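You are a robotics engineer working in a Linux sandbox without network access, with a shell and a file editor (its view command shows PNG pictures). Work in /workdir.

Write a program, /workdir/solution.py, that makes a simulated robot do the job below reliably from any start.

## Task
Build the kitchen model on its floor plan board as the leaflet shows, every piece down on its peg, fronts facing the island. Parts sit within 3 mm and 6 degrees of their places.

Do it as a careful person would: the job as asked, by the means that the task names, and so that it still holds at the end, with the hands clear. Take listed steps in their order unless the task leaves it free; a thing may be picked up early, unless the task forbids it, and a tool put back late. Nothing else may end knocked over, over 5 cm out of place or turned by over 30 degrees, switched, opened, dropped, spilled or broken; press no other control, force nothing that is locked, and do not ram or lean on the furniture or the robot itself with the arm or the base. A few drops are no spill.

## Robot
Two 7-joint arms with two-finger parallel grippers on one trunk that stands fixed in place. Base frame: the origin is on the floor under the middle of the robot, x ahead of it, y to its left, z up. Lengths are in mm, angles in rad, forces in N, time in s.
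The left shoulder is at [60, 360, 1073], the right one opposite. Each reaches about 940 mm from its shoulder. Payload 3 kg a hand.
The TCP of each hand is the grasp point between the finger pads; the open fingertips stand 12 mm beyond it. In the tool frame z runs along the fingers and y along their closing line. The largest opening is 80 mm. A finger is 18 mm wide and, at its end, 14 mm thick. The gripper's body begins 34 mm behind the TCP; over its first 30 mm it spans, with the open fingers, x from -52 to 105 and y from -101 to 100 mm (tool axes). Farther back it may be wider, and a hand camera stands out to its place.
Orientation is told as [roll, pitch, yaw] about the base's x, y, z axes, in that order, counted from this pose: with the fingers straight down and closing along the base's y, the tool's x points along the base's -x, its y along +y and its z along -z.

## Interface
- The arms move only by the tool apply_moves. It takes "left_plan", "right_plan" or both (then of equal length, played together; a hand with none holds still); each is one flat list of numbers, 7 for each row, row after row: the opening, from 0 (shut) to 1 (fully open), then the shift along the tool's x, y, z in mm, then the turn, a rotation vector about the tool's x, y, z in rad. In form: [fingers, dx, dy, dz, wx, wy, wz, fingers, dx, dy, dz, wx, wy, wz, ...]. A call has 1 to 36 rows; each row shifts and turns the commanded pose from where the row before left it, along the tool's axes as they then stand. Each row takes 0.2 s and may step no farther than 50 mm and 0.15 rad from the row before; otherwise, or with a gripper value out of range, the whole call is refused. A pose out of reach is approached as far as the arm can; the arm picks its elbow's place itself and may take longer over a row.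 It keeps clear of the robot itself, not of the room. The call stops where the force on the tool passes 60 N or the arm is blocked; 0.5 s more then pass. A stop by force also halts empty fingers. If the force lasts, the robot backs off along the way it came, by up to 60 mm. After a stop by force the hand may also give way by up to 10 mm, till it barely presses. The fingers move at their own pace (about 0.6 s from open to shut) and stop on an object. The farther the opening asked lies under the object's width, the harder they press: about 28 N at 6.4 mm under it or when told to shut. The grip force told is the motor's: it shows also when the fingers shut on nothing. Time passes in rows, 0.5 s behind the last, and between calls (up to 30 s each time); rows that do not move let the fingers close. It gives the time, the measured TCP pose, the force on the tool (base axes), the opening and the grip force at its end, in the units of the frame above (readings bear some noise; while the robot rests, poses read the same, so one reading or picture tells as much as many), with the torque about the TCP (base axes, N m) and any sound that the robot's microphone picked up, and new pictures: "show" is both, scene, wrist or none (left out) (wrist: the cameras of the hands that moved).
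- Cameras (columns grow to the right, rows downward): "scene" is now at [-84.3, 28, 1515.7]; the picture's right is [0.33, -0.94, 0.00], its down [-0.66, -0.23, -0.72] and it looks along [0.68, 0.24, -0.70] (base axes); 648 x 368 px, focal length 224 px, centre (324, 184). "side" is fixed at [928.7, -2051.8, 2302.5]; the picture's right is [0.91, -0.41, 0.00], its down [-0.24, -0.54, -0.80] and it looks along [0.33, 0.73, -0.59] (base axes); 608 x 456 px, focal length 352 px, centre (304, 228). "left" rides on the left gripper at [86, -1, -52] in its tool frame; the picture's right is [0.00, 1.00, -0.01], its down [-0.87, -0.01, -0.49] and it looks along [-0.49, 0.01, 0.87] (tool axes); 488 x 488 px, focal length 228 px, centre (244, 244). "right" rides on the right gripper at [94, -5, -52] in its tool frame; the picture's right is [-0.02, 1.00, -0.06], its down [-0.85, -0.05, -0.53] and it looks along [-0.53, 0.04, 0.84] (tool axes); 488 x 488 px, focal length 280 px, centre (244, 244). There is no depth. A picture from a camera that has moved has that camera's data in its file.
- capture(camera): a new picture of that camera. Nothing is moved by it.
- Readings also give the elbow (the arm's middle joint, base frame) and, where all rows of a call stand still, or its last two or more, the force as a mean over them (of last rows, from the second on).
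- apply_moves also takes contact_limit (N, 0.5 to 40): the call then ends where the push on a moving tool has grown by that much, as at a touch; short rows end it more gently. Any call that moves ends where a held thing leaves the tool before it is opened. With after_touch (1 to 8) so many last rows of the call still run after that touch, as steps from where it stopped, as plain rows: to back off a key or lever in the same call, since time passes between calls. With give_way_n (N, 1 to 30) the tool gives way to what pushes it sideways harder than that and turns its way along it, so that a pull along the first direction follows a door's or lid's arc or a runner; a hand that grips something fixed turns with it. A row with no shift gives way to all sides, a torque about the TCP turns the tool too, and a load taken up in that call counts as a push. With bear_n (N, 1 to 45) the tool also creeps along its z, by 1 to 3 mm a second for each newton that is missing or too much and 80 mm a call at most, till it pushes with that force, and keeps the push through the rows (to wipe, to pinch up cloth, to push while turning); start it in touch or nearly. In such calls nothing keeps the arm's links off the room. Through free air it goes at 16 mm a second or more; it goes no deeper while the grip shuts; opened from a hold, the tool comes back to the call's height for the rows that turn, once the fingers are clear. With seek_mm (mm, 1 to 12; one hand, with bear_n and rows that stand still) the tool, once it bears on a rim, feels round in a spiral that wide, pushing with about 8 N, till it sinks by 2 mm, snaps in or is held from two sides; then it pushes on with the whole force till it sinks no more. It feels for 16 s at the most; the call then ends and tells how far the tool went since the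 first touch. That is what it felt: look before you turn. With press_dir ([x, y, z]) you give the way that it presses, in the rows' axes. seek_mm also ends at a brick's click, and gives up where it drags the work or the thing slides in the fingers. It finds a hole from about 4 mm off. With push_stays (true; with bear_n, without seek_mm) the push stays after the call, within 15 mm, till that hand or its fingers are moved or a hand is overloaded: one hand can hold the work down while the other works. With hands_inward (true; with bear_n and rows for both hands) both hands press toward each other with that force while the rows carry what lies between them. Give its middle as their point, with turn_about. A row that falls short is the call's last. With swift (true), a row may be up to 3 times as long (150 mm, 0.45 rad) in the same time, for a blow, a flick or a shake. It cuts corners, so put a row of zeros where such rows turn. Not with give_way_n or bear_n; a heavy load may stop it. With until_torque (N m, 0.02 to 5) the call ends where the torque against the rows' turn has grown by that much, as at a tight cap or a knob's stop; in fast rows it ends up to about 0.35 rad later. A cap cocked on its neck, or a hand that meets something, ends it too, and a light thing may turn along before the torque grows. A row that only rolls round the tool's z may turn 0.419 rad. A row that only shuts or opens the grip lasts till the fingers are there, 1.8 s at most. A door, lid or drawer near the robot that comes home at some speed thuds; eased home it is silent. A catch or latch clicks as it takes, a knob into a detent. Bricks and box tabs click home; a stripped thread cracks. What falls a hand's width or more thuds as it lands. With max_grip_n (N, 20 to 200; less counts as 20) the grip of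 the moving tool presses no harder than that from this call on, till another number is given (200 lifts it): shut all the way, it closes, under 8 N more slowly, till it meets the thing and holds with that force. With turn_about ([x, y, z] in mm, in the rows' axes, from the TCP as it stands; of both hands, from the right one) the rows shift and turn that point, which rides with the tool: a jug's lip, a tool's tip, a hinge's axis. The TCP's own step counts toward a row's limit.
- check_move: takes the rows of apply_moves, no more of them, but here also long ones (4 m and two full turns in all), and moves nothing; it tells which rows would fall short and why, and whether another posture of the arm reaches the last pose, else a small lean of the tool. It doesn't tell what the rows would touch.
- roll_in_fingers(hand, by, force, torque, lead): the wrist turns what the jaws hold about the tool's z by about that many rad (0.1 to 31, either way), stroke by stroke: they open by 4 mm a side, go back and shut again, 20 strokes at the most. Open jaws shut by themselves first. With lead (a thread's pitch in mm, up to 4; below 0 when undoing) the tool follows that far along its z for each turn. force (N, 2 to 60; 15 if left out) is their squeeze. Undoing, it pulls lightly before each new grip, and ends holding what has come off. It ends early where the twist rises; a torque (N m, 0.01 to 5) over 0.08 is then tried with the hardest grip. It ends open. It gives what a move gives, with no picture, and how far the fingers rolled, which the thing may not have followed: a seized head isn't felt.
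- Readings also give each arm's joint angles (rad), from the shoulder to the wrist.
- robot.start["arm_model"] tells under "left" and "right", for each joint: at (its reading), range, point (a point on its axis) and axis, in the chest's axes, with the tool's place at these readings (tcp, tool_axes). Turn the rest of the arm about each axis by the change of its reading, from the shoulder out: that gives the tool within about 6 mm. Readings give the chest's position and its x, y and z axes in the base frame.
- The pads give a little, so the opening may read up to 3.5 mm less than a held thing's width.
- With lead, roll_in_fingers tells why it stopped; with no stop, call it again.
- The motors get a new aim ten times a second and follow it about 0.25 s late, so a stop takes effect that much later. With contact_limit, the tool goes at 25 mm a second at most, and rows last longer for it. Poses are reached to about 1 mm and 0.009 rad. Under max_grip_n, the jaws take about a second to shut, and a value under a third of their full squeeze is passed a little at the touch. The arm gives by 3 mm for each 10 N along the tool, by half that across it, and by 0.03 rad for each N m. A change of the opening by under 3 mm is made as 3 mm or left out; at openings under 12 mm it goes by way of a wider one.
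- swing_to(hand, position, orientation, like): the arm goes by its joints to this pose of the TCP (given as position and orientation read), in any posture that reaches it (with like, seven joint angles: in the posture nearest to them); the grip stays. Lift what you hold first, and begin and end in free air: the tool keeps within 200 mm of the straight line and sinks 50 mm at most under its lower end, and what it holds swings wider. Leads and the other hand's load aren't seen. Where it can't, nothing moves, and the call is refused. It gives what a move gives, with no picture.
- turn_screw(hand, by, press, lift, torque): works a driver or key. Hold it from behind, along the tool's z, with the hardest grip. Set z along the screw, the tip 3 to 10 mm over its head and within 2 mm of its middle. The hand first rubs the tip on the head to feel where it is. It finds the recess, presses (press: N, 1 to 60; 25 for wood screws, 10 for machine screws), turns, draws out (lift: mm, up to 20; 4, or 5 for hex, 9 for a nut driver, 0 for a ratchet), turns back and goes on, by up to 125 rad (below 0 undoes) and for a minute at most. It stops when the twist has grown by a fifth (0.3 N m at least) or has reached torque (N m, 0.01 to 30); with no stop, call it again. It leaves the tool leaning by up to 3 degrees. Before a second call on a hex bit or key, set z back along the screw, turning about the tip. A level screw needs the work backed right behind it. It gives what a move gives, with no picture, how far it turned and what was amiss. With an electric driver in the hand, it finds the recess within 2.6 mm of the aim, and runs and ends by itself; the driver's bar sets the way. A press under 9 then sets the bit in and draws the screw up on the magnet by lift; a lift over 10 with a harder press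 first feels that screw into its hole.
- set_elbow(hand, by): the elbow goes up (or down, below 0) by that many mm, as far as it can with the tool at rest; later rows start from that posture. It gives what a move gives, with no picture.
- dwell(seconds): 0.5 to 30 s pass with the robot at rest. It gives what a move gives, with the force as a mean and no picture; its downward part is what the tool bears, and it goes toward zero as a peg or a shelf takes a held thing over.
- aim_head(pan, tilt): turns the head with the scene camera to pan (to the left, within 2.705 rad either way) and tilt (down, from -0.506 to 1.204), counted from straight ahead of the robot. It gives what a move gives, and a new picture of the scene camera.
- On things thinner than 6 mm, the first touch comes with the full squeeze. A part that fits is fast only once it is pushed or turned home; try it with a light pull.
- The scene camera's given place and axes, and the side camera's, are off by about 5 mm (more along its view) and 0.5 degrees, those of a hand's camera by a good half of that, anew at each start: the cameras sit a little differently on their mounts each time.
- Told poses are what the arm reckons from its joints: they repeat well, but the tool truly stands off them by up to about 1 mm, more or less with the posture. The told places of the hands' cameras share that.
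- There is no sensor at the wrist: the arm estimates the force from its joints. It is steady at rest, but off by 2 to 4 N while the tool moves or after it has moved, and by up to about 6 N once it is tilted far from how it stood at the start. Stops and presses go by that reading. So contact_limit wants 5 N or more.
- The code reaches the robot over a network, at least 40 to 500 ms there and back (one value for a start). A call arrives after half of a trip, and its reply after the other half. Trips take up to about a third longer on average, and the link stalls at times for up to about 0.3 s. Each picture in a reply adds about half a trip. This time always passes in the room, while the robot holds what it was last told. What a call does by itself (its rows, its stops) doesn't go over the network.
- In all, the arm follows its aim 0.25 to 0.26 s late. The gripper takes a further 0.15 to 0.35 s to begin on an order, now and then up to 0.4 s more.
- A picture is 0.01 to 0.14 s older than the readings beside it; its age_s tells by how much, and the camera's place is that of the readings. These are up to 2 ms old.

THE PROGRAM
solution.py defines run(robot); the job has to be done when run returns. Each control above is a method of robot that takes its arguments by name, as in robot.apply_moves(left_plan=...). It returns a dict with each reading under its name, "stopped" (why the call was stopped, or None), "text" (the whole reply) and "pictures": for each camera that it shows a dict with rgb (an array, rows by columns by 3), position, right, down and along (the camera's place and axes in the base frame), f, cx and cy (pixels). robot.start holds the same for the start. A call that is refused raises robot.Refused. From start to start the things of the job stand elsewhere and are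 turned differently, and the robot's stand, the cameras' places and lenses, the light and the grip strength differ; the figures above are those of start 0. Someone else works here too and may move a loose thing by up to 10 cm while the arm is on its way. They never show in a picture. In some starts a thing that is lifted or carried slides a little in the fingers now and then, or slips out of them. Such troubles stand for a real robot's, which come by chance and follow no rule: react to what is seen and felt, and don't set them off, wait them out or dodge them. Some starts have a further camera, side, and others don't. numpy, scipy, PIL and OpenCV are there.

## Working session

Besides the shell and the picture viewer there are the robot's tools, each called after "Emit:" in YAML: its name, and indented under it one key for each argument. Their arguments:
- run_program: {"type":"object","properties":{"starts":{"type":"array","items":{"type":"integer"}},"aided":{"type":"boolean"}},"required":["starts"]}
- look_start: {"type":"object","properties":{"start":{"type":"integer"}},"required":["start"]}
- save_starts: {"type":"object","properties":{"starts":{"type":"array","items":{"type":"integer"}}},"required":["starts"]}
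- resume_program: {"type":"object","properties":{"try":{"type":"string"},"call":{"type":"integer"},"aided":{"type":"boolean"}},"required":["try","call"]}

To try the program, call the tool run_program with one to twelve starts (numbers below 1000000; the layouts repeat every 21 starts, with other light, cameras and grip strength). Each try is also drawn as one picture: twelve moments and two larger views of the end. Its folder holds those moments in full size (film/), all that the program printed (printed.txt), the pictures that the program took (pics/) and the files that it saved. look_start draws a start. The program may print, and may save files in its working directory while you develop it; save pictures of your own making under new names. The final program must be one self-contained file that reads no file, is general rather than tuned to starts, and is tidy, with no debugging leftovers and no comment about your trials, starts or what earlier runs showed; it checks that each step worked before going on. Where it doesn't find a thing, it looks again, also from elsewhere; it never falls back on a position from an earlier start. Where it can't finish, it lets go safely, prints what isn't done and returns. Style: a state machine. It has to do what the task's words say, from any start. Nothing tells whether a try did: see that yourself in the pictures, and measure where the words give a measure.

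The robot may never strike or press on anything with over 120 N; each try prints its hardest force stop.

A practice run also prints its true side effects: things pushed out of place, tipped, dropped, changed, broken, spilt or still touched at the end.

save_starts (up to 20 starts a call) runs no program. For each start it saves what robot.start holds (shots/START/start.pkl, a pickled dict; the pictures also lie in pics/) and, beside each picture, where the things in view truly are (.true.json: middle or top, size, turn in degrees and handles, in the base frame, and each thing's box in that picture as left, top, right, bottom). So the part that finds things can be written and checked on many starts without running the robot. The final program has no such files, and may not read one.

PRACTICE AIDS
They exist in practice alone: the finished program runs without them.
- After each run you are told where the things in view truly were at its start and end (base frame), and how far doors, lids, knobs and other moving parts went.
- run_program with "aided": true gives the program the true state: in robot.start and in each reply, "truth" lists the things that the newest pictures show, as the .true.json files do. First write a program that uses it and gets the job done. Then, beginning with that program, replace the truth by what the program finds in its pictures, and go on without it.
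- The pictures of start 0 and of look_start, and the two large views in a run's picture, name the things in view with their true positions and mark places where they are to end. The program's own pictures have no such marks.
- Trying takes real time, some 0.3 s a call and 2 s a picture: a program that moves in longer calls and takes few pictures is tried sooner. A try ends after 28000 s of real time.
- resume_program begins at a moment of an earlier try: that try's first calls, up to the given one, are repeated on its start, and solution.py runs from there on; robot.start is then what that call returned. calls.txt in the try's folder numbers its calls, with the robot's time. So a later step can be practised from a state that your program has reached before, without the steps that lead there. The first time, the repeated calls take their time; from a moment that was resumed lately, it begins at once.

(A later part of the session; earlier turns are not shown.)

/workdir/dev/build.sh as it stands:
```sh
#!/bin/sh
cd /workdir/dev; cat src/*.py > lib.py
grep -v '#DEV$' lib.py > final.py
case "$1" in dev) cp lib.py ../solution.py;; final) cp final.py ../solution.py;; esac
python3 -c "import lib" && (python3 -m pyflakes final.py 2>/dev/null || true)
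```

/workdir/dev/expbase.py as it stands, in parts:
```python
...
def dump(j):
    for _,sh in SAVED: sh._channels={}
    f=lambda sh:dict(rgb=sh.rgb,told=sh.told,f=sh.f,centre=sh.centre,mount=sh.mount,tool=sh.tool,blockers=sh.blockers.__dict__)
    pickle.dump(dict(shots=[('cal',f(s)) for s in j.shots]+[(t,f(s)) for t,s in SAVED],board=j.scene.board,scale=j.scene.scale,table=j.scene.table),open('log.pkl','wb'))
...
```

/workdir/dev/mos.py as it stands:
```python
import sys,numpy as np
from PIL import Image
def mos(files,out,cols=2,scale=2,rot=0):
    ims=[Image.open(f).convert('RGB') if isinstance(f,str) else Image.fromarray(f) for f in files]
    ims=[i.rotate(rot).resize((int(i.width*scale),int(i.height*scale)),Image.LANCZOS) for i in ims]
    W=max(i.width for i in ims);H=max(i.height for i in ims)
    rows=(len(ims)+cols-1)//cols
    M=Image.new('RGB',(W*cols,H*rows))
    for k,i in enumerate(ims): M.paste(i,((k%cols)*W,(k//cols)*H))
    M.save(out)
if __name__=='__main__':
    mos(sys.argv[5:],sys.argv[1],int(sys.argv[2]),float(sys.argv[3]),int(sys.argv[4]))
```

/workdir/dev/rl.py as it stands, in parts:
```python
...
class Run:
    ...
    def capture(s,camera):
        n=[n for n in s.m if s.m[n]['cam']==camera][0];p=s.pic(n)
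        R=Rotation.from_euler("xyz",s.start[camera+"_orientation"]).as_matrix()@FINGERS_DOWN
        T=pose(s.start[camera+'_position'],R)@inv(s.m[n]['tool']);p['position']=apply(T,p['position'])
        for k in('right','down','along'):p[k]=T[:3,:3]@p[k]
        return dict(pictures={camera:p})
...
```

View /tmp/ends_026_1.png

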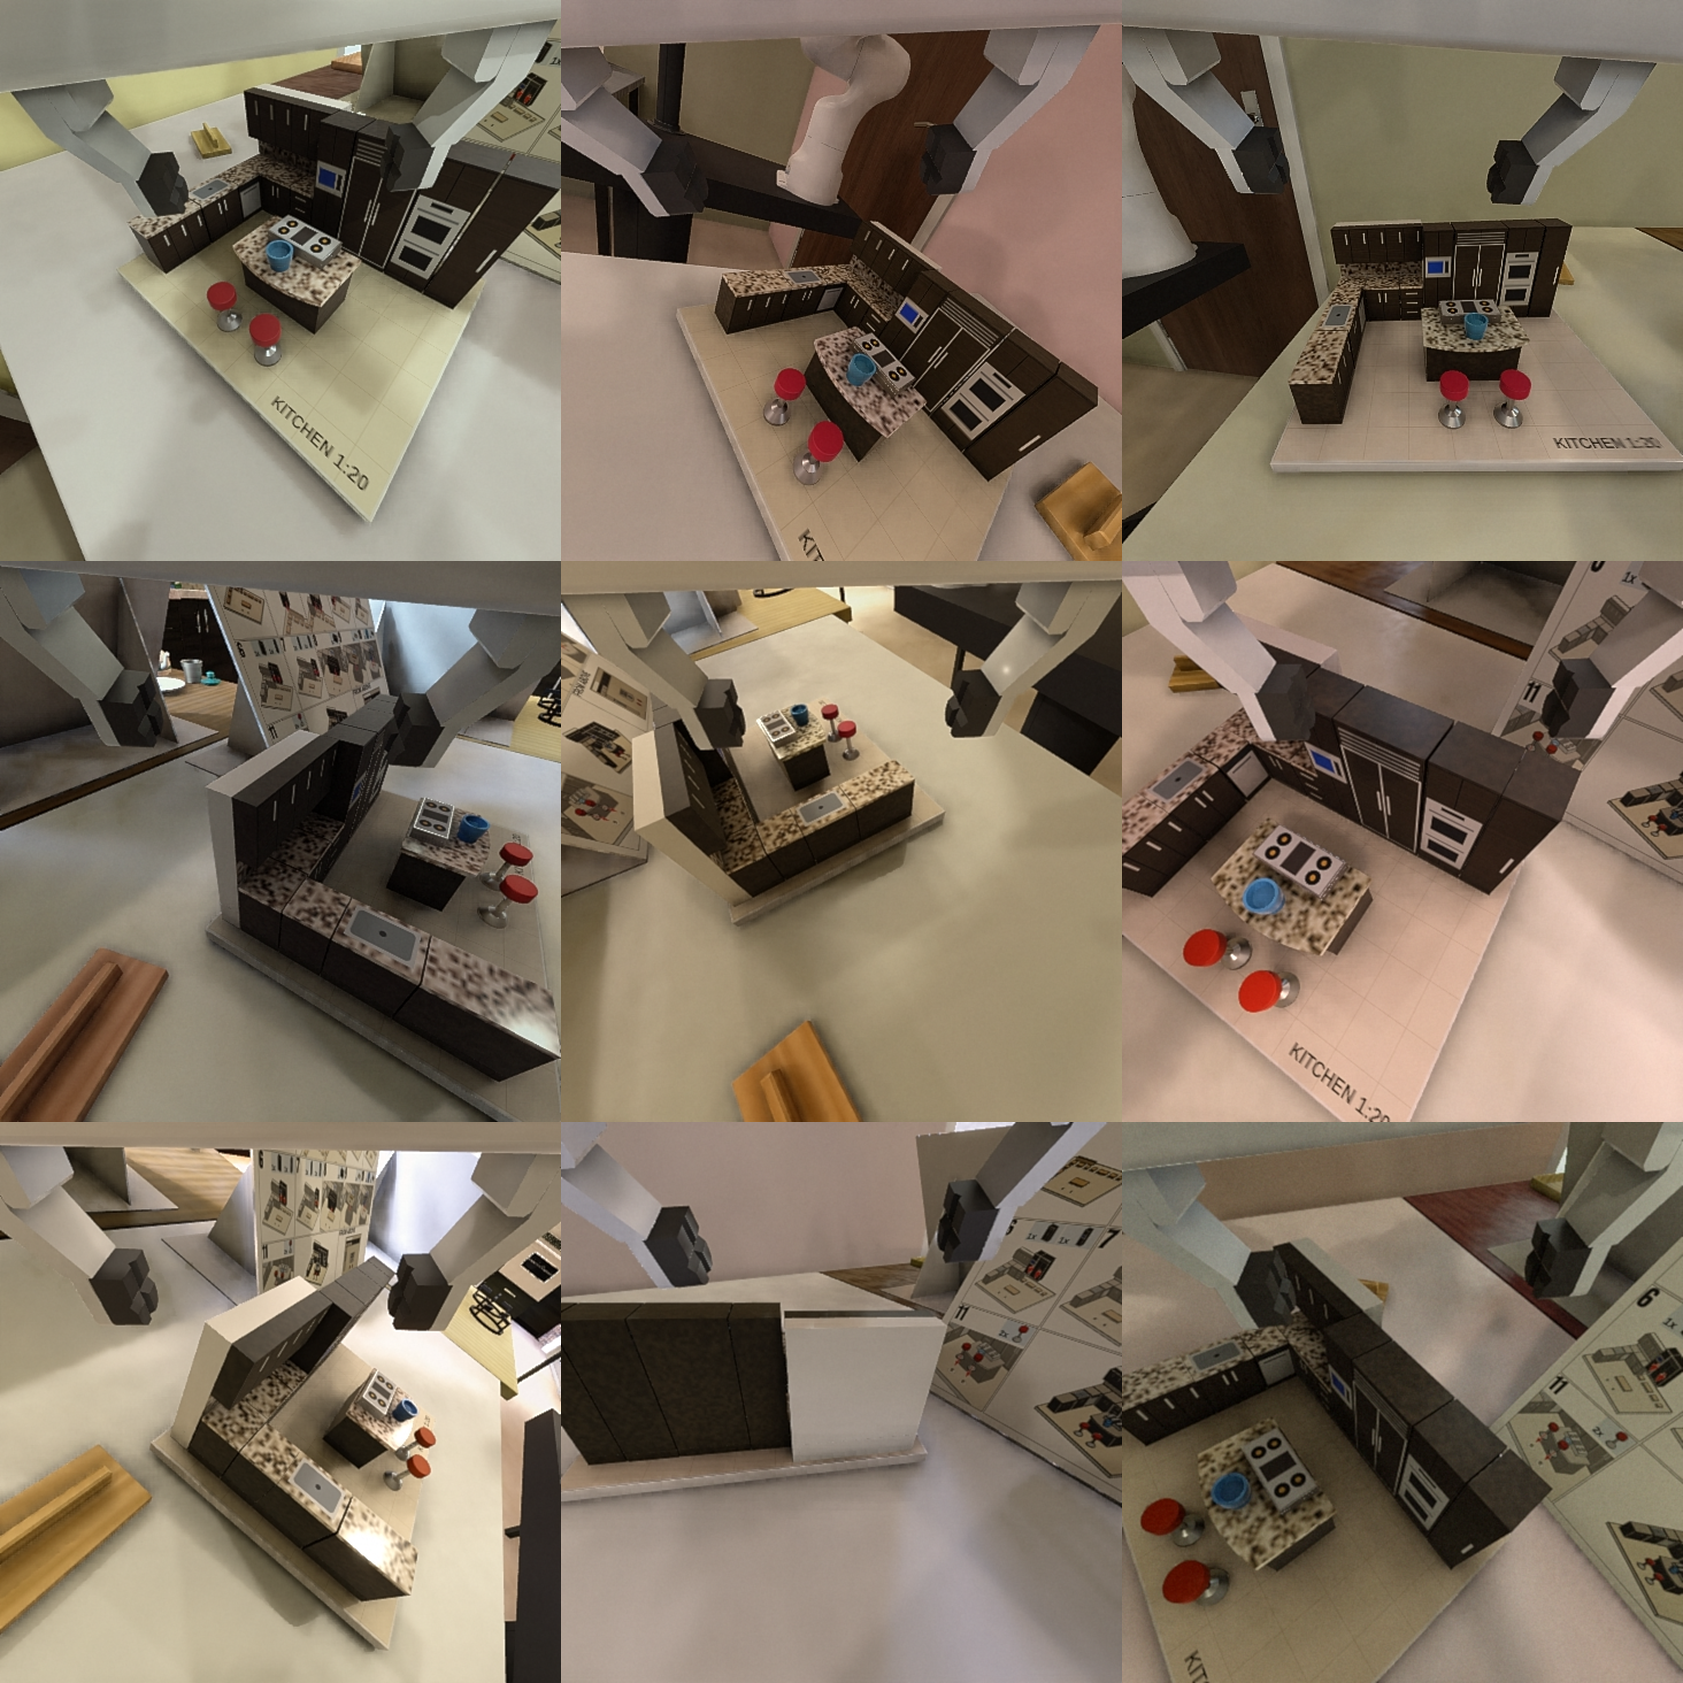

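```bash
cd /workdir; cat runs/026_start118/printed.txt; grep -n -i -E "block|stop" runs/026_start118/calls.txt | head -20; head -5 runs/026_start118/calls.txt; wc -l runs/026_start118/calls.txt; ls runs/026_start118/film; cd dev; python3 - <<'E'
import glob,os
from mos import mos
p=sorted(glob.glob('../runs/026_start118/pics/*.png'),key=lambda f:int(os.path.basename(f).split('_')[0]))
mos(p[-4:],'/tmp/e118.png',2,1.2,180)
print([os.path.basename(f) for f in p])
E
```

```text
search: the left arm was stopped (stopped in row 5 (left hand): the arm was blocked; the commanded pose is now the measured one)
The model is built.
1 0.2 s capture
2 0.7 s capture
3 3.5 s apply_moves
4 5.7 s apply_moves
5 7.1 s apply_moves
882 runs/026_start118/calls.txt
00_0s.png
01_39s.png
02_99s.png
03_143s.png
04_249s.png
05_358s.png
06_558s.png
07_772s.png
08_951s.png
09_1111s.png
10_1372s.png
11_1575s.png
['000_scene.png', '000_left.png', '000_right.png', '000_side.png', '001_left.png', '002_right.png', '007_left.png', '009_left.png', '012_right.png', '014_right.png', '021_right.png', '024_right.png', '028_right.png', '031_right.png', '035_right.png', '039_right.png', '047_left.png', '050_left.png', '054_left.png', '057_left.png', '061_left.png', '066_left.png', '070_left.png', '074_left.png', '077_left.png', '081_left.png', '084_left.png', '088_left.png', '091_left.png', '095_left.png', '098_left.png', '101_left.png', '105_left.png', '109_left.png', '112_left.png', '115_left.png', '119_left.png', '122_left.png', '126_left.png', '129_left.png', '141_right.png', '144_right.png', '147_right.png', '151_right.png', '156_right.png', '162_left.png', '166_left.png', '169_left.png', '173_left.png', '176_left.png', '179_left.png', '182_left.png', '186_left.png', '189_left.png', '192_left.png', '195_left.png',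 '198_left.png', '204_left.png', '207_left.png', '213_right.png', '216_right.png', '219_right.png', '222_right.png', '226_right.png', '229_right.png', '232_right.png', '235_right.png', '239_right.png', '242_right.png', '245_right.png', '248_right.png', '252_right.png', '256_right.png', '267_left.png', '270_left.png', '274_left.png', '277_left.png', '280_left.png', '284_left.png', '288_left.png', '293_left.png', '299_left.png', '303_left.png', '307_left.png', '314_left.png', '319_left.png', '329_right.png', '333_right.png', '339_right.png', '342_right.png', '348_right.png', '357_left.png', '362_left.png', '367_left.png', '370_left.png', '375_left.png', '380_left.png', '384_left.png', '389_left.png', '392_left.png', '401_left.png', '406_left.png', '410_left.png', '415_left.png', '418_left.png', '424_left.png', '428_left.png', '432_left.png', '438_left.png', '444_left.png', '448_left.png', '451_left.png', '454_left.png', '457_left.png', '461_left.png', '464_left.png', '468_left.png', '471_left.png', '475_left.png', '481_left.png', '484_left.png', '490_left.png', '494_left.png', '498_left.png', '504_left.png', '507_left.png', '512_left.png', '522_right.png', '526_right.png', '531_right.png', '536_right.png', '544_left.png', '548_left.png', '556_left.png', '566_left.png', '569_left.png', '572_left.png', '575_left.png', '578_left.png', '581_left.png', '584_left.png', '590_left.png', '594_left.png', '599_left.png', '610_left.png', '617_left.png', '621_left.png', '625_left.png', '628_left.png', '631_left.png', '634_left.png', '637_left.png', '640_left.png', '643_left.png', '648_left.png', '654_left.png', '658_left.png', '663_left.png', '666_left.png', '670_left.png', '675_left.png', '678_left.png', '685_left.png', '688_left.png', '692_left.png', '698_left.png', '701_left.png', '707_left.png',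 '715_right.png', '719_right.png', '724_right.png', '727_right.png', '732_right.png', '739_left.png', '743_left.png', '749_left.png', '753_left.png', '758_left.png', '764_right.png', '768_right.png', '774_right.png', '777_right.png', '782_right.png', '792_left.png', '796_left.png', '802_left.png', '805_left.png', '811_left.png', '815_left.png', '819_left.png', '825_left.png', '828_left.png', '835_left.png', '843_right.png', '847_right.png', '853_right.png', '856_right.png', '861_right.png', '865_right.png', '870_right.png', '876_right.png', '879_right.png', '884_right.png', '893_left.png', '897_left.png', '902_left.png', '905_left.png', '910_left.png', '915_left.png', '918_left.png', '921_left.png', '924_left.png', '927_left.png', '935_right.png', '938_right.png']
```

View /tmp/e118.png

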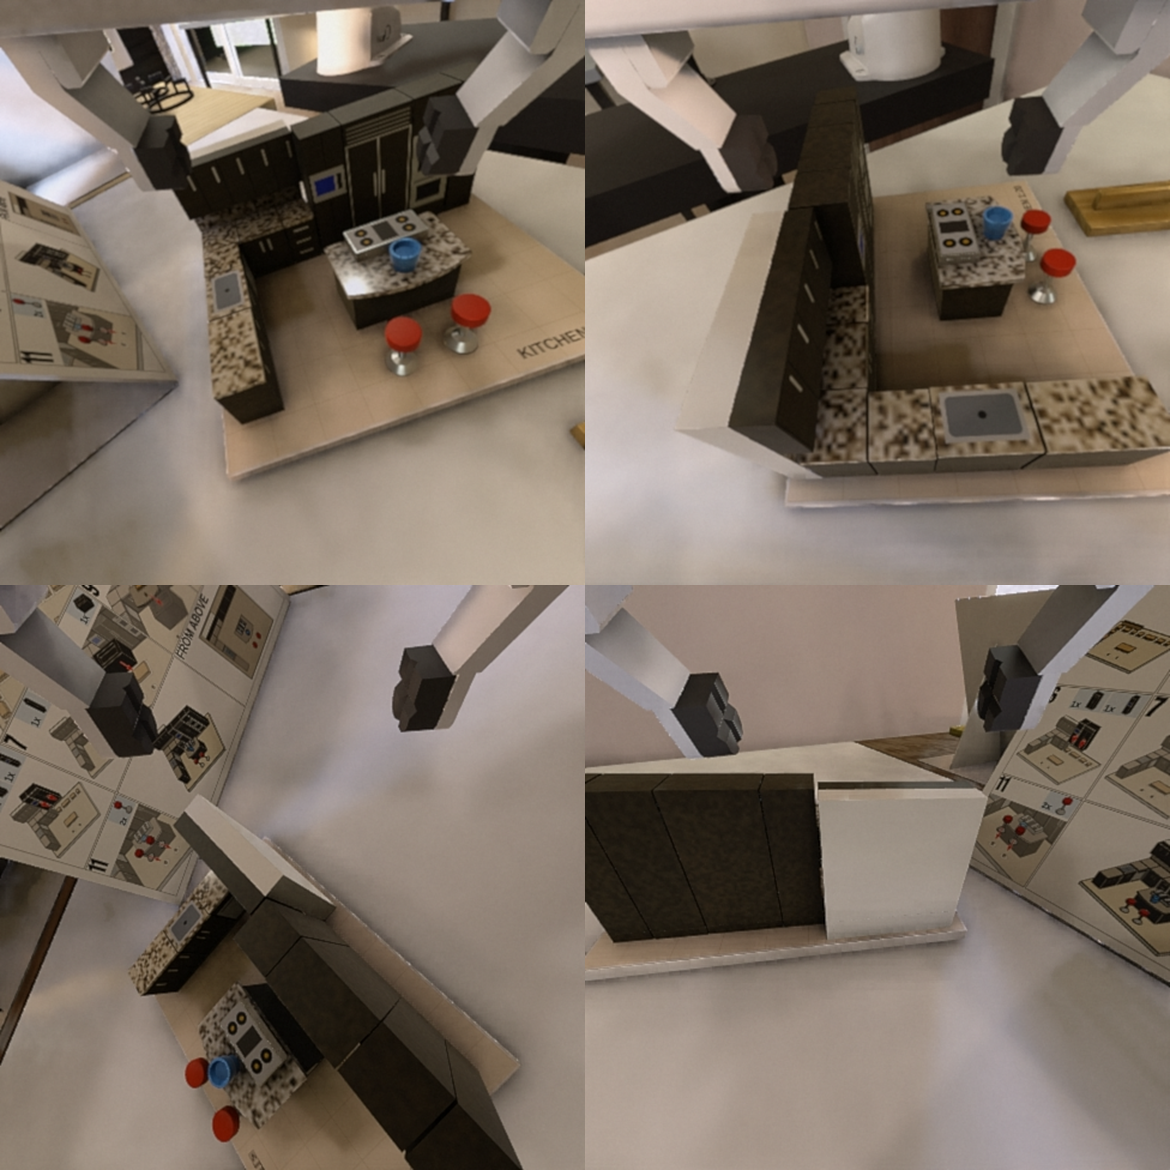

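View /workdir/runs/026_start118/film.png

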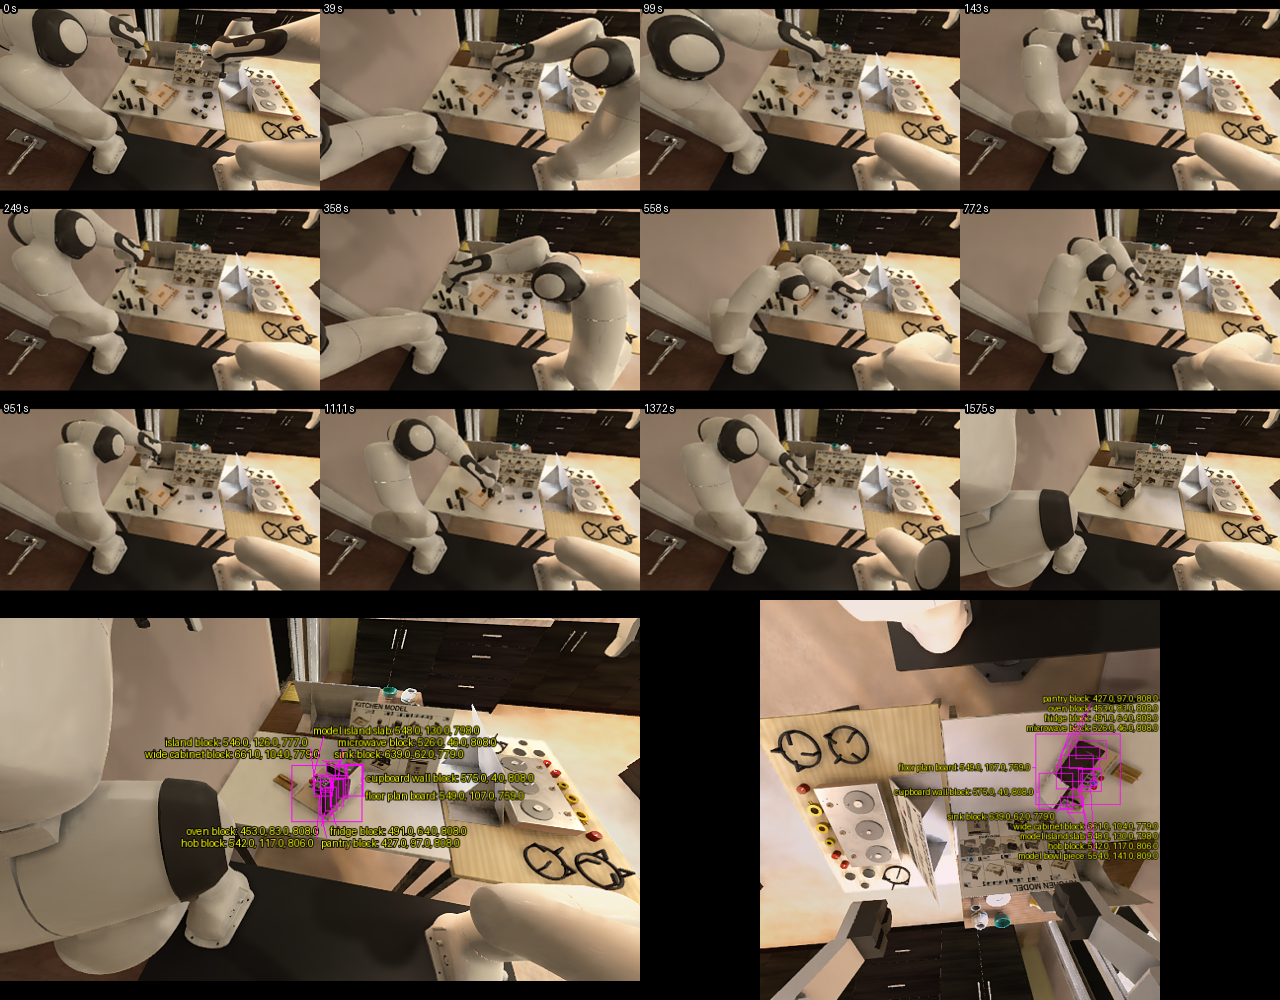

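```bash
cd /workdir; sed -n 1,270p runs/026_start118/calls.txt | tr '\n' ';' | sed 's/apply_moves/a/g; s/ s / /g'; grep -n "def search" -A60 solution.py | head -120
```

```text
1 0.2 capture;2 0.7 capture;3 3.5 a;4 5.7 a;5 7.1 a;6 7.4 capture;7 9.8 a;8 10.1 capture;9 12.6 a;10 13.0 capture;11 15.3 a;12 15.7 capture;13 18.2 check_move;14 21.8 a;15 22.2 check_move;16 26.4 a;17 26.7 capture;18 27.1 check_move;19 29.8 a;20 30.1 capture;21 30.6 check_move;22 34.3 a;23 34.6 capture;24 35.1 check_move;25 39.2 a;26 39.5 capture;27 39.9 check_move;28 43.1 a;29 43.5 capture;30 43.9 check_move;31 46.5 a;32 46.8 capture;33 47.5 check_move;34 55.6 a;35 59.0 a;36 59.3 check_move;37 64.3 a;38 64.6 capture;39 65.1 check_move;40 67.8 a;41 68.1 capture;42 68.5 check_move;43 70.6 a;44 70.9 capture;45 71.3 check_move;46 75.2 a;47 75.5 capture;48 75.9 check_move;49 78.4 a;50 78.7 capture;51 79.3 check_move;52 87.3 a;53 89.7 a;54 90.0 capture;55 94.0 check_move;56 96.4 a;57 96.8 capture;58 97.3 check_move;59 99.5 a;60 99.8 capture;61 100.3 check_move;62 102.5 a;63 103.0 capture;64 103.5 check_move;65 106.3 a;66 106.6 capture;67 107.1 check_move;68 109.9 a;69 110.3 capture;70 110.8 check_move;71 113.4 a;72 113.7 capture;73 114.2 check_move;74 117.5 a;75 117.8 capture;76 118.2 check_move;77 119.9 a;78 120.2 capture;79 120.7 check_move;80 123.3 a;81 123.6 capture;82 124.1 check_move;83 126.1 a;84 126.5 capture;85 127.0 check_move;86 130.4 a;87 130.7 capture;88 131.2 check_move;89 133.3 a;90 133.7 capture;91 134.1 check_move;92 136.3 a;93 136.7 capture;94 137.1 check_move;95 139.5 a;96 139.8 capture;97 140.3 check_move;98 142.8 a;99 143.1 capture;100 143.6 check_move;101 147.8 a;102 148.1 capture;103 148.6 check_move;104 152.5 a;105 152.8 capture;106 153.3 check_move;107 156.5 a;108 156.8 capture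;109 158.7 swing_to;110 159.0 check_move;111 162.8 a;112 164.5 swing_to;113 166.1 swing_to;114 166.4 check_move;115 169.9 a;116 170.2 check_move;117 175.5 a;118 175.8 capture;119 176.3 check_move;120 178.1 a;121 178.5 capture;122 179.0 check_move;123 181.8 a;124 182.1 capture;125 182.6 check_move;126 185.2 a;127 185.6 capture;128 186.1 check_move;129 194.1 a;130 195.3 a;131 195.6 capture;132 223.8 check_move;133 230.0 a;134 230.3 check_move;135 235.0 a;136 235.4 capture;137 235.9 check_move;138 241.7 a;139 242.0 capture;140 242.5 check_move;141 244.2 a;142 244.5 capture;143 245.4 check_move;144 248.8 a;145 249.1 capture;146 249.6 check_move;147 251.6 a;148 251.9 capture;149 252.4 check_move;150 255.0 a;151 255.3 capture;152 255.8 check_move;153 258.7 a;154 259.0 capture;155 259.5 check_move;156 262.1 a;157 262.5 capture;158 263.0 check_move;159 265.6 a;160 265.9 capture;161 266.4 check_move;162 269.0 a;163 269.3 capture;164 269.8 check_move;165 272.2 a;166 272.6 capture;167 273.1 check_move;168 275.9 a;169 276.2 capture;170 276.7 check_move;171 279.1 a;172 279.5 check_move;173 281.3 a;174 281.6 capture;175 282.1 check_move;176 286.9 a;177 287.2 capture;178 287.8 check_move;179 293.8 a;180 294.1 check_move;181 298.9 a;182 299.2 capture;183 299.7 check_move;184 301.8 a;185 302.1 capture;186 302.6 check_move;187 304.8 a;188 305.1 capture;189 305.6 check_move;190 308.0 a;191 308.4 capture;192 308.8 check_move;193 311.2 a;194 311.6 capture;195 312.1 check_move;196 314.8 a;197 315.1 capture;198 315.6 check_move;199 321.8 a;200 322.1 capture;201 322.6 check_move;202 325.2 a;203 325.5 capture;204 326.1 check_move;205 328.8 a;206 329.1 capture;207 329.6 check_move;208 331.6 a;209 331.9 capture;210 332.4 check_move;211 335.7 a;212 336.0 capture;213 336.5 check_move;214 338.5 a;215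 338.8 capture;216 339.3 check_move;217 342.4 a;218 343.4 a;219 343.7 capture;220 357.7 check_move;221 360.1 a;222 360.4 capture;223 361.0 check_move;224 367.9 a;225 368.9 a;226 370.2 swing_to;227 370.6 check_move;228 375.9 a;229 377.3 swing_to;230 377.7 check_move;231 380.5 a;232 380.8 capture;233 381.4 check_move;234 384.4 a;235 384.7 capture;236 396.0 check_move;237 397.8 a;238 398.1 capture;239 398.6 check_move;240 401.9 a;241 402.3 capture;242 402.8 check_move;243 406.0 a;244 406.3 capture;245 419.3 check_move;246 422.5 a;247 422.8 capture;248 423.3 check_move;249 425.0 a;250 427.7 a;251 428.0 capture;252 430.4 a;253 432.4 a;254 432.7 check_move;255 437.6 a;256 437.9 capture;257 440.2 a;258 442.2 a;259 443.7 a;260 445.7 a;261 446.1 capture;262 447.3 a;263 449.4 check_move;264 452.3 a;265 452.6 capture;266 453.1 check_move;267 457.2 a;268 459.7 a;269 460.0 capture;270 462.4 a;2712:    def search(self):
2713-        scene, lookout = self.scene, self.lookout
2714-        places = self.leads + [scene.middle(name) for name in lookout.doubts if name in scene.poses]
2715-        shots = lookout.look_over(places or None) or lookout.look_over()
2716-        if not places:
2717-            scene.leaflet = find_leaflet(shots, scene.table)
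2718-        lookout.review(places, shots)
2719-        self.leads, lookout.doubts, fallen = [], set(), bool(places)
2720-        for rounds_left in (3, 2, 1, 0):
2721-            found = lookout.find(shots, fallen)
2722-            unsure = [name for name in found if name in ORDER and not lookout.certain(name, shots)]
2723-            missing = [name for name in ORDER if name not in scene.poses]
2724-            if not (rounds_left and unsure + missing):
2725-                break
2726-            shots += lookout.look_around(unsure, 2 + len(unsure)) if unsure else []
2727-            shots += lookout.look_over() if missing else []
2728-            fallen |= bool(missing) and rounds_left < 3
2729-            for family in FAMILIES:
2730-                for name in set(family) & set(found) if set(family) & set(unsure + missing) else ():
2731-                    scene.forget(name)
2732-        for name in scene.loose():
2733-            if name not in unsure and scene.sits(name, scene.poses[name], 2.8):
2734-                scene.seated.append(name)
2735-        scene.unproven -= set(found)
2736-        scene.unproven |= {name for name in found if name in unsure or not upright(scene.poses[name])}
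2737-        return State.CHOOSE
2738-
2739-    def choose(self):
2740-        name = self.scene.next_piece()
2741-        if self.lookout.doubts or self.leads:
2742-            return State.SEARCH
2743-        if self.moves >= MOST_MOVES:
2744-            return State.FINISH
2745-        self.move = None
2746-        if name is None:
2747-            self.move = self.planner.put_back() if self.troubles[None] < 2 else None
2748-            self.moves += 1
2749-            return State.REACH if self.move else State.INSPECT
2750-        if name not in self.scene.poses:
2751-            self.troubles[name] += 3
2752-            raise Trouble(f"the {name} isn't to be seen")
2753-        self.move = self.planner.next_move(name in self.scene.unproven and name not in self.shifted)
2754-        if not self.move:
2755-            self.leads.append(self.scene.middle(name))
2756-            raise Trouble(f"no hand can get the {name} to its peg")
2757-        self.moves += 1
2758-        return State.REACH
2759-
2760-    def reach(self):
2761-        arm = self.move.arm
2762-        self.lookout.make_way_for(arm)
2763-        arm.opening = self.move.opening
2764-        arm.travel(self.planner.way_in(self.move))
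2765-        self.sight()
2766-        return State.SEARCH if self.lookout.doubts else self.move.action
2767-
2768-    def sight(self, shifts=((0, 0, 0),)):
2769-        """Looks at the piece to be taken, which may be off by one of the shifts, and corrects the move by what is seen."""
2770-        scene, move, name = self.scene, self.move, self.move.name
2771-        shot, before = self.lookout.shoot(move.arm), scene.poses[name]
2772-        shape, screens = scene.kit[name], scene.screens(name)
```

```bash
cd /workdir; cp solution.py dev/final_026.py
cat > solution.py <<'E'
import pickle
def run(robot):
    s = dict(robot.start)
    print(s.get("text"))
    print(s.get("stopped"))
    s["more"] = {c: robot.capture(camera=c)["pictures"] for c in ("scene", "side", "left")}
    pickle.dump(s, open("state.pkl", "wb"))
E
```

```text
(no output)
```

Emit:
resume_program:
  try: "026_start118"
  call: 171

```text
start 118: the program ran to its end; ended at 281 s after 3 calls; force stops 0; side effects: none; picture: runs/027_start118/film.png
truly, at the start (base frame, mm): floor plan board middle [549.0, 107.0, 759.0], turned 153.0 degrees; corner block middle [440.0, 517.0, 767.0], turned 112.0 degrees; narrow cabinet block middle [496.0, -252.0, 767.0], turned -16.0 degrees; drawer block middle [384.0, -231.0, 767.0], turned 26.0 degrees; dishwasher block middle [653.0, 430.0, 767.0], turned -126.0 degrees; sink block middle [355.0, 412.0, 767.0], turned -103.0 degrees; wide cabinet block middle [420.0, -164.0, 767.0], turned -127.0 degrees; microwave block middle [350.0, 138.0, 797.0], turned 5.0 degrees; fridge block middle [382.0, 253.0, 797.0], turned -159.0 degrees; oven block middle [370.0, 350.0, 797.0], turned -156.0 degrees; pantry block middle [436.0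, 442.0, 797.0], turned -55.0 degrees; cupboard wall block middle [638.0, 339.0, 762.0], turned -172.0 degrees; island block middle [600.0, -268.0, 766.0], turned 108.0 degrees; model island slab middle [559.0, -122.0, 753.0], turned -80.0 degrees; hob block middle [636.0, -126.0, 750.0], turned -82.0 degrees; model bowl piece middle [436.0, -211.0, 752.0], turned -158.0 degrees
truly, at the end (base frame, mm): floor plan board middle [549.0, 107.0, 759.0], turned 153.0 degrees; corner block middle [440.0, 517.0, 767.0], turned 112.0 degrees; narrow cabinet block middle [496.0, -252.0, 767.0], turned -16.0 degrees; drawer block middle [384.0, -231.0, 767.0], turned 26.0 degrees; dishwasher block middle [653.0, 430.0, 767.0], turned -126.0 degrees; sink block middle [355.0, 412.0, 767.0], turned -103.0 degrees; wide cabinet block middle [420.0, -164.0, 767.0], turned -127.0 degrees; microwave block middle [350.0, 138.0, 797.0], turned 5.0 degrees; fridge block middle [382.0, 253.0, 797.0], turned -159.0 degrees; oven block middle [370.0, 350.0, 797.0], turned -156.0 degrees; pantry block middle [436.0, 442.0, 797.0], turned -55.0 degrees; cupboard wall block middle [638.0, 339.0, 762.0], turned -172.0 degrees; island block middle [600.0, -268.0, 766.0], turned 108.0 degrees; model island slab middle [559.0, -122.0, 753.0], turned -80.0 degrees; hob block middle [636.0, -126.0, 750.0], turned -82.0 degrees; model bowl piece middle [436.0, -211.0, 752.0], turned -158.0 degrees
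t: 279.1
left_position: [673.6, 281.0, 913.2]
left_orientation: [-0.04, 0.064, -1.359]
left_wrist_force: [-0.9, -1.3, -0.6]
left_wrist_torque: [-0.01, -0.01, -0.07]
left_finger_gap: 79.9
left_grip_force: 0.0
left_joint angles: [-0.442, 0.52, 0.639, 1.876, -0.433, 0.944, -0.942]
left_elbow: [275.1, 407.0, 1314.0]
right_position: [298.8, -339.5, 1399.6]
right_orientation: [0.002, -0.002, -0.005]
right_wrist_force: [0.7, 1.9, 0.0]
right_wrist_torque: [-0.29, 0.0, 0.08]
right_finger_gap: 79.9
right_grip_force: 0.0
right_joint angles: [0.171, -0.75, -0.037, 1.855, -0.026, 2.033, 0.136]
right_elbow: [-93.1, -389.0, 1359.9]
left joints allow a turn about the tool's z of: [2.967, -3.316]
chest position: [0.1, -0.1, 1072.9]
chest axes: [[1.0, 0.0, 0.0], [0.0, 1.0, 0.0], [0.0, 0.0, 1.0]]
head pan, tilt: [0.185, 0.899]
None
```

```bash
cd /workdir; cp dev/final_026.py solution.py; grep -n "^class Job" -A110 solution.py | head -150; grep -n "def recover" -A40 solution.py
```

```text
2648:class Job:
2649-    """The state machine. Each state is the method of its name, which gives the next state."""
2650-
2651-    def __init__(self, robot):
2652-        self.robot = robot
2653-        self.arms = [Arm(robot, hand) for hand in HANDS]
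2654-        self.scene = self.lookout = self.planner = None
2655-        self.move = None
2656-        self.held = None        # the pose of the held piece in the tool frame
2657-        self.leads = []         # places near which something has to be looked for
2658-        self.shifted = set()    # pieces that have been set down elsewhere, so that they can be seen anew
2659-        self.troubles = collections.Counter()
2660-        self.moves = self.slides = self.second_looks = self.inspections = 0
2661-        self.approved = False
2662-
2663-    def run(self):
2664-        state = State.OVERVIEW
2665-        while state:
2666-            try:
2667-                state = getattr(self, state.name.lower())()
2668-            except Exception as trouble:
2669-                state = self.after(trouble, state)
2670-
2671-    def after(self, trouble, state):
2672-        """The state to go on with after a trouble."""
2673-        print(f"{state.name.lower()}: {trouble}")
2674-        step = self.scene and self.scene.next_piece()
2675-        self.troubles[step] += 1
2676-        if state is State.FINISH:
2677-            return None
2678-        return State.RECOVER if self.planner and self.troubles[step] < MOST_TROUBLES else State.FINISH
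2679-
2680-    def overview(self):
2681-        shots = []
2682-        for arm in self.arms:
2683-            raised = shifted(arm.aim, (OVERVIEW_HEIGHT - arm.aim[2, 3]) * UP)
2684-            arm.move([raised, pose((380, arm.side * 330, OVERVIEW_HEIGHT), FINGERS_DOWN)], opening=FULL_GAP)
2685-        for places in OVERVIEWS:
2686-            for arm, views in zip(self.arms, places):
2687-                for x, y, heading, lean in views:
2688-                    view = pose((x, y, OVERVIEW_HEIGHT), rot_z(heading) @ rot([0, lean, 0]) @ FINGERS_DOWN)
2689-                    arm.follow(arm.sweep(arm.aim, view, 45))
2690-                    shots.append(arm.shoot())
2691-            merit, board, scale = find_board(shots)
2692-            if merit > 0.3:
2693-                self.scene = Scene(find_table(shots, board), board, scale)
2694-                self.lookout = Lookout(self.scene, self.arms)
2695-                return State.CALIBRATE
2696-        raise Trouble("the floor plan board isn't to be seen")
2697-
2698-    def calibrate(self):
2699-        scene, shots = self.scene, []
2700-        for _ in range(2):
2701-            shots += [shot for arm in self.arms[::-1] for shot in self.lookout.look_at_board(arm)]
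2702-            board, scale = fit_board(shots, scene.board, scene.scale, (8, 6, 4))
2703-            if agreement(shots, BOARD.scaled(scale), board, slack=3)[0] < 0.4:
2704-                _, board, scale = find_board(shots)
2705-            board, scale = fit_board(shots, board, scale, CALIBRATION_REACHES, [arm.mount for arm in self.arms])
2706-            if agreement(shots, BOARD.scaled(scale), board, slack=2)[0] > 0.55:
2707-                scene.measure(board, scale)
2708-                self.planner = Planner(scene, self.arms)
2709-                return State.SEARCH
2710-        raise Trouble("the close pictures don't show the board")
2711-
2712-    def search(self):
2713-        scene, lookout = self.scene, self.lookout
2714-        places = self.leads + [scene.middle(name) for name in lookout.doubts if name in scene.poses]
2715-        shots = lookout.look_over(places or None) or lookout.look_over()
2716-        if not places:
2717-            scene.leaflet = find_leaflet(shots, scene.table)
2718-        lookout.review(places, shots)
2719-        self.leads, lookout.doubts, fallen = [], set(), bool(places)
2720-        for rounds_left in (3, 2, 1, 0):
2721-            found = lookout.find(shots, fallen)
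2722-            unsure = [name for name in found if name in ORDER and not lookout.certain(name, shots)]
2723-            missing = [name for name in ORDER if name not in scene.poses]
2724-            if not (rounds_left and unsure + missing):
2725-                break
2726-            shots += lookout.look_around(unsure, 2 + len(unsure)) if unsure else []
2727-            shots += lookout.look_over() if missing else []
2728-            fallen |= bool(missing) and rounds_left < 3
2729-            for family in FAMILIES:
2730-                for name in set(family) & set(found) if set(family) & set(unsure + missing) else ():
2731-                    scene.forget(name)
2732-        for name in scene.loose():
2733-            if name not in unsure and scene.sits(name, scene.poses[name], 2.8):
2734-                scene.seated.append(name)
2735-        scene.unproven -= set(found)
2736-        scene.unproven |= {name for name in found if name in unsure or not upright(scene.poses[name])}
2737-        return State.CHOOSE
2738-
2739-    def choose(self):
2740-        name = self.scene.next_piece()
2741-        if self.lookout.doubts or self.leads:
2742-            return State.SEARCH
2743-        if self.moves >= MOST_MOVES:
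2744-            return State.FINISH
2745-        self.move = None
2746-        if name is None:
2747-            self.move = self.planner.put_back() if self.troubles[None] < 2 else None
2748-            self.moves += 1
2749-            return State.REACH if self.move else State.INSPECT
2750-        if name not in self.scene.poses:
2751-            self.troubles[name] += 3
2752-            raise Trouble(f"the {name} isn't to be seen")
2753-        self.move = self.planner.next_move(name in self.scene.unproven and name not in self.shifted)
2754-        if not self.move:
2755-            self.leads.append(self.scene.middle(name))
2756-            raise Trouble(f"no hand can get the {name} to its peg")
2757-        self.moves += 1
2758-        return State.REACH
2987:    def recover(self):
2988-        move, scene = self.move, self.scene
2989-        if move and self.held is not None:
2990-            scene.poses[move.name] = move.arm.tool @ self.held
2991-            if self.holding():
2992-                self.planner.setbacks.append((move.arm.hand, self.goal(), 5.0))
2993-                self.leads.append(move.arm.tool[:3, 3])
2994-                move.arm.follow([shifted(move.arm.aim, 15 * UP)], 8)
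2995-                move.target = self.planner.refuge(move, self.held)
2996-                return State.CARRY
2997-            self.held = None
2998-            self.lose(move.name)
2999-        elif move and move.name in scene.poses:
3000-            self.planner.setbacks.append((move.arm.hand, move.tool, 5.0))
3001-            self.lose(move.name)
3002-            move.arm.follow([], opening=max(move.opening, move.arm.opening))
3003-        self.move = None
3004-        for arm in self.arms:
3005-            self.withdraw(arm)
3006-        return State.SEARCH
3007-
3008-    def inspect(self):
3009-        scene = self.scene
3010-        self.inspections += 1
3011-        shots = self.lookout.look_around(ORDER, 7)
3012-        self.lookout.review([scene.middle(name) for name in ORDER], shots)
3013-        self.approved = scene.next_piece() is None
3014-        if self.approved or self.inspections >= MOST_INSPECTIONS:
3015-            return State.FINISH
3016-        self.leads += [scene.seat(name)[:3, 3] for name in ORDER if name not in scene.poses]
3017-        return State.CHOOSE
3018-
3019-    def finish(self):
3020-        undone = [name for name in ORDER if not self.scene or name not in self.scene.seated]
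3021-        print("Not on their pegs: " + ", ".join(undone) if undone else
3022-              "The model is built." if self.approved else "The model is built, but not looked over.")
3023-        if self.holding():
3024-            arm = self.move.arm
3025-            drop = self.planner.load(self.move, self.held).at(arm.tool).bottom() - self.scene.floor + 3
3026-            arm.follow([shifted(arm.aim, -drop * UP)], 3, contact_limit=6)
3027-            self.scene.poses[self.move.name] = arm.tool @ self.held
```

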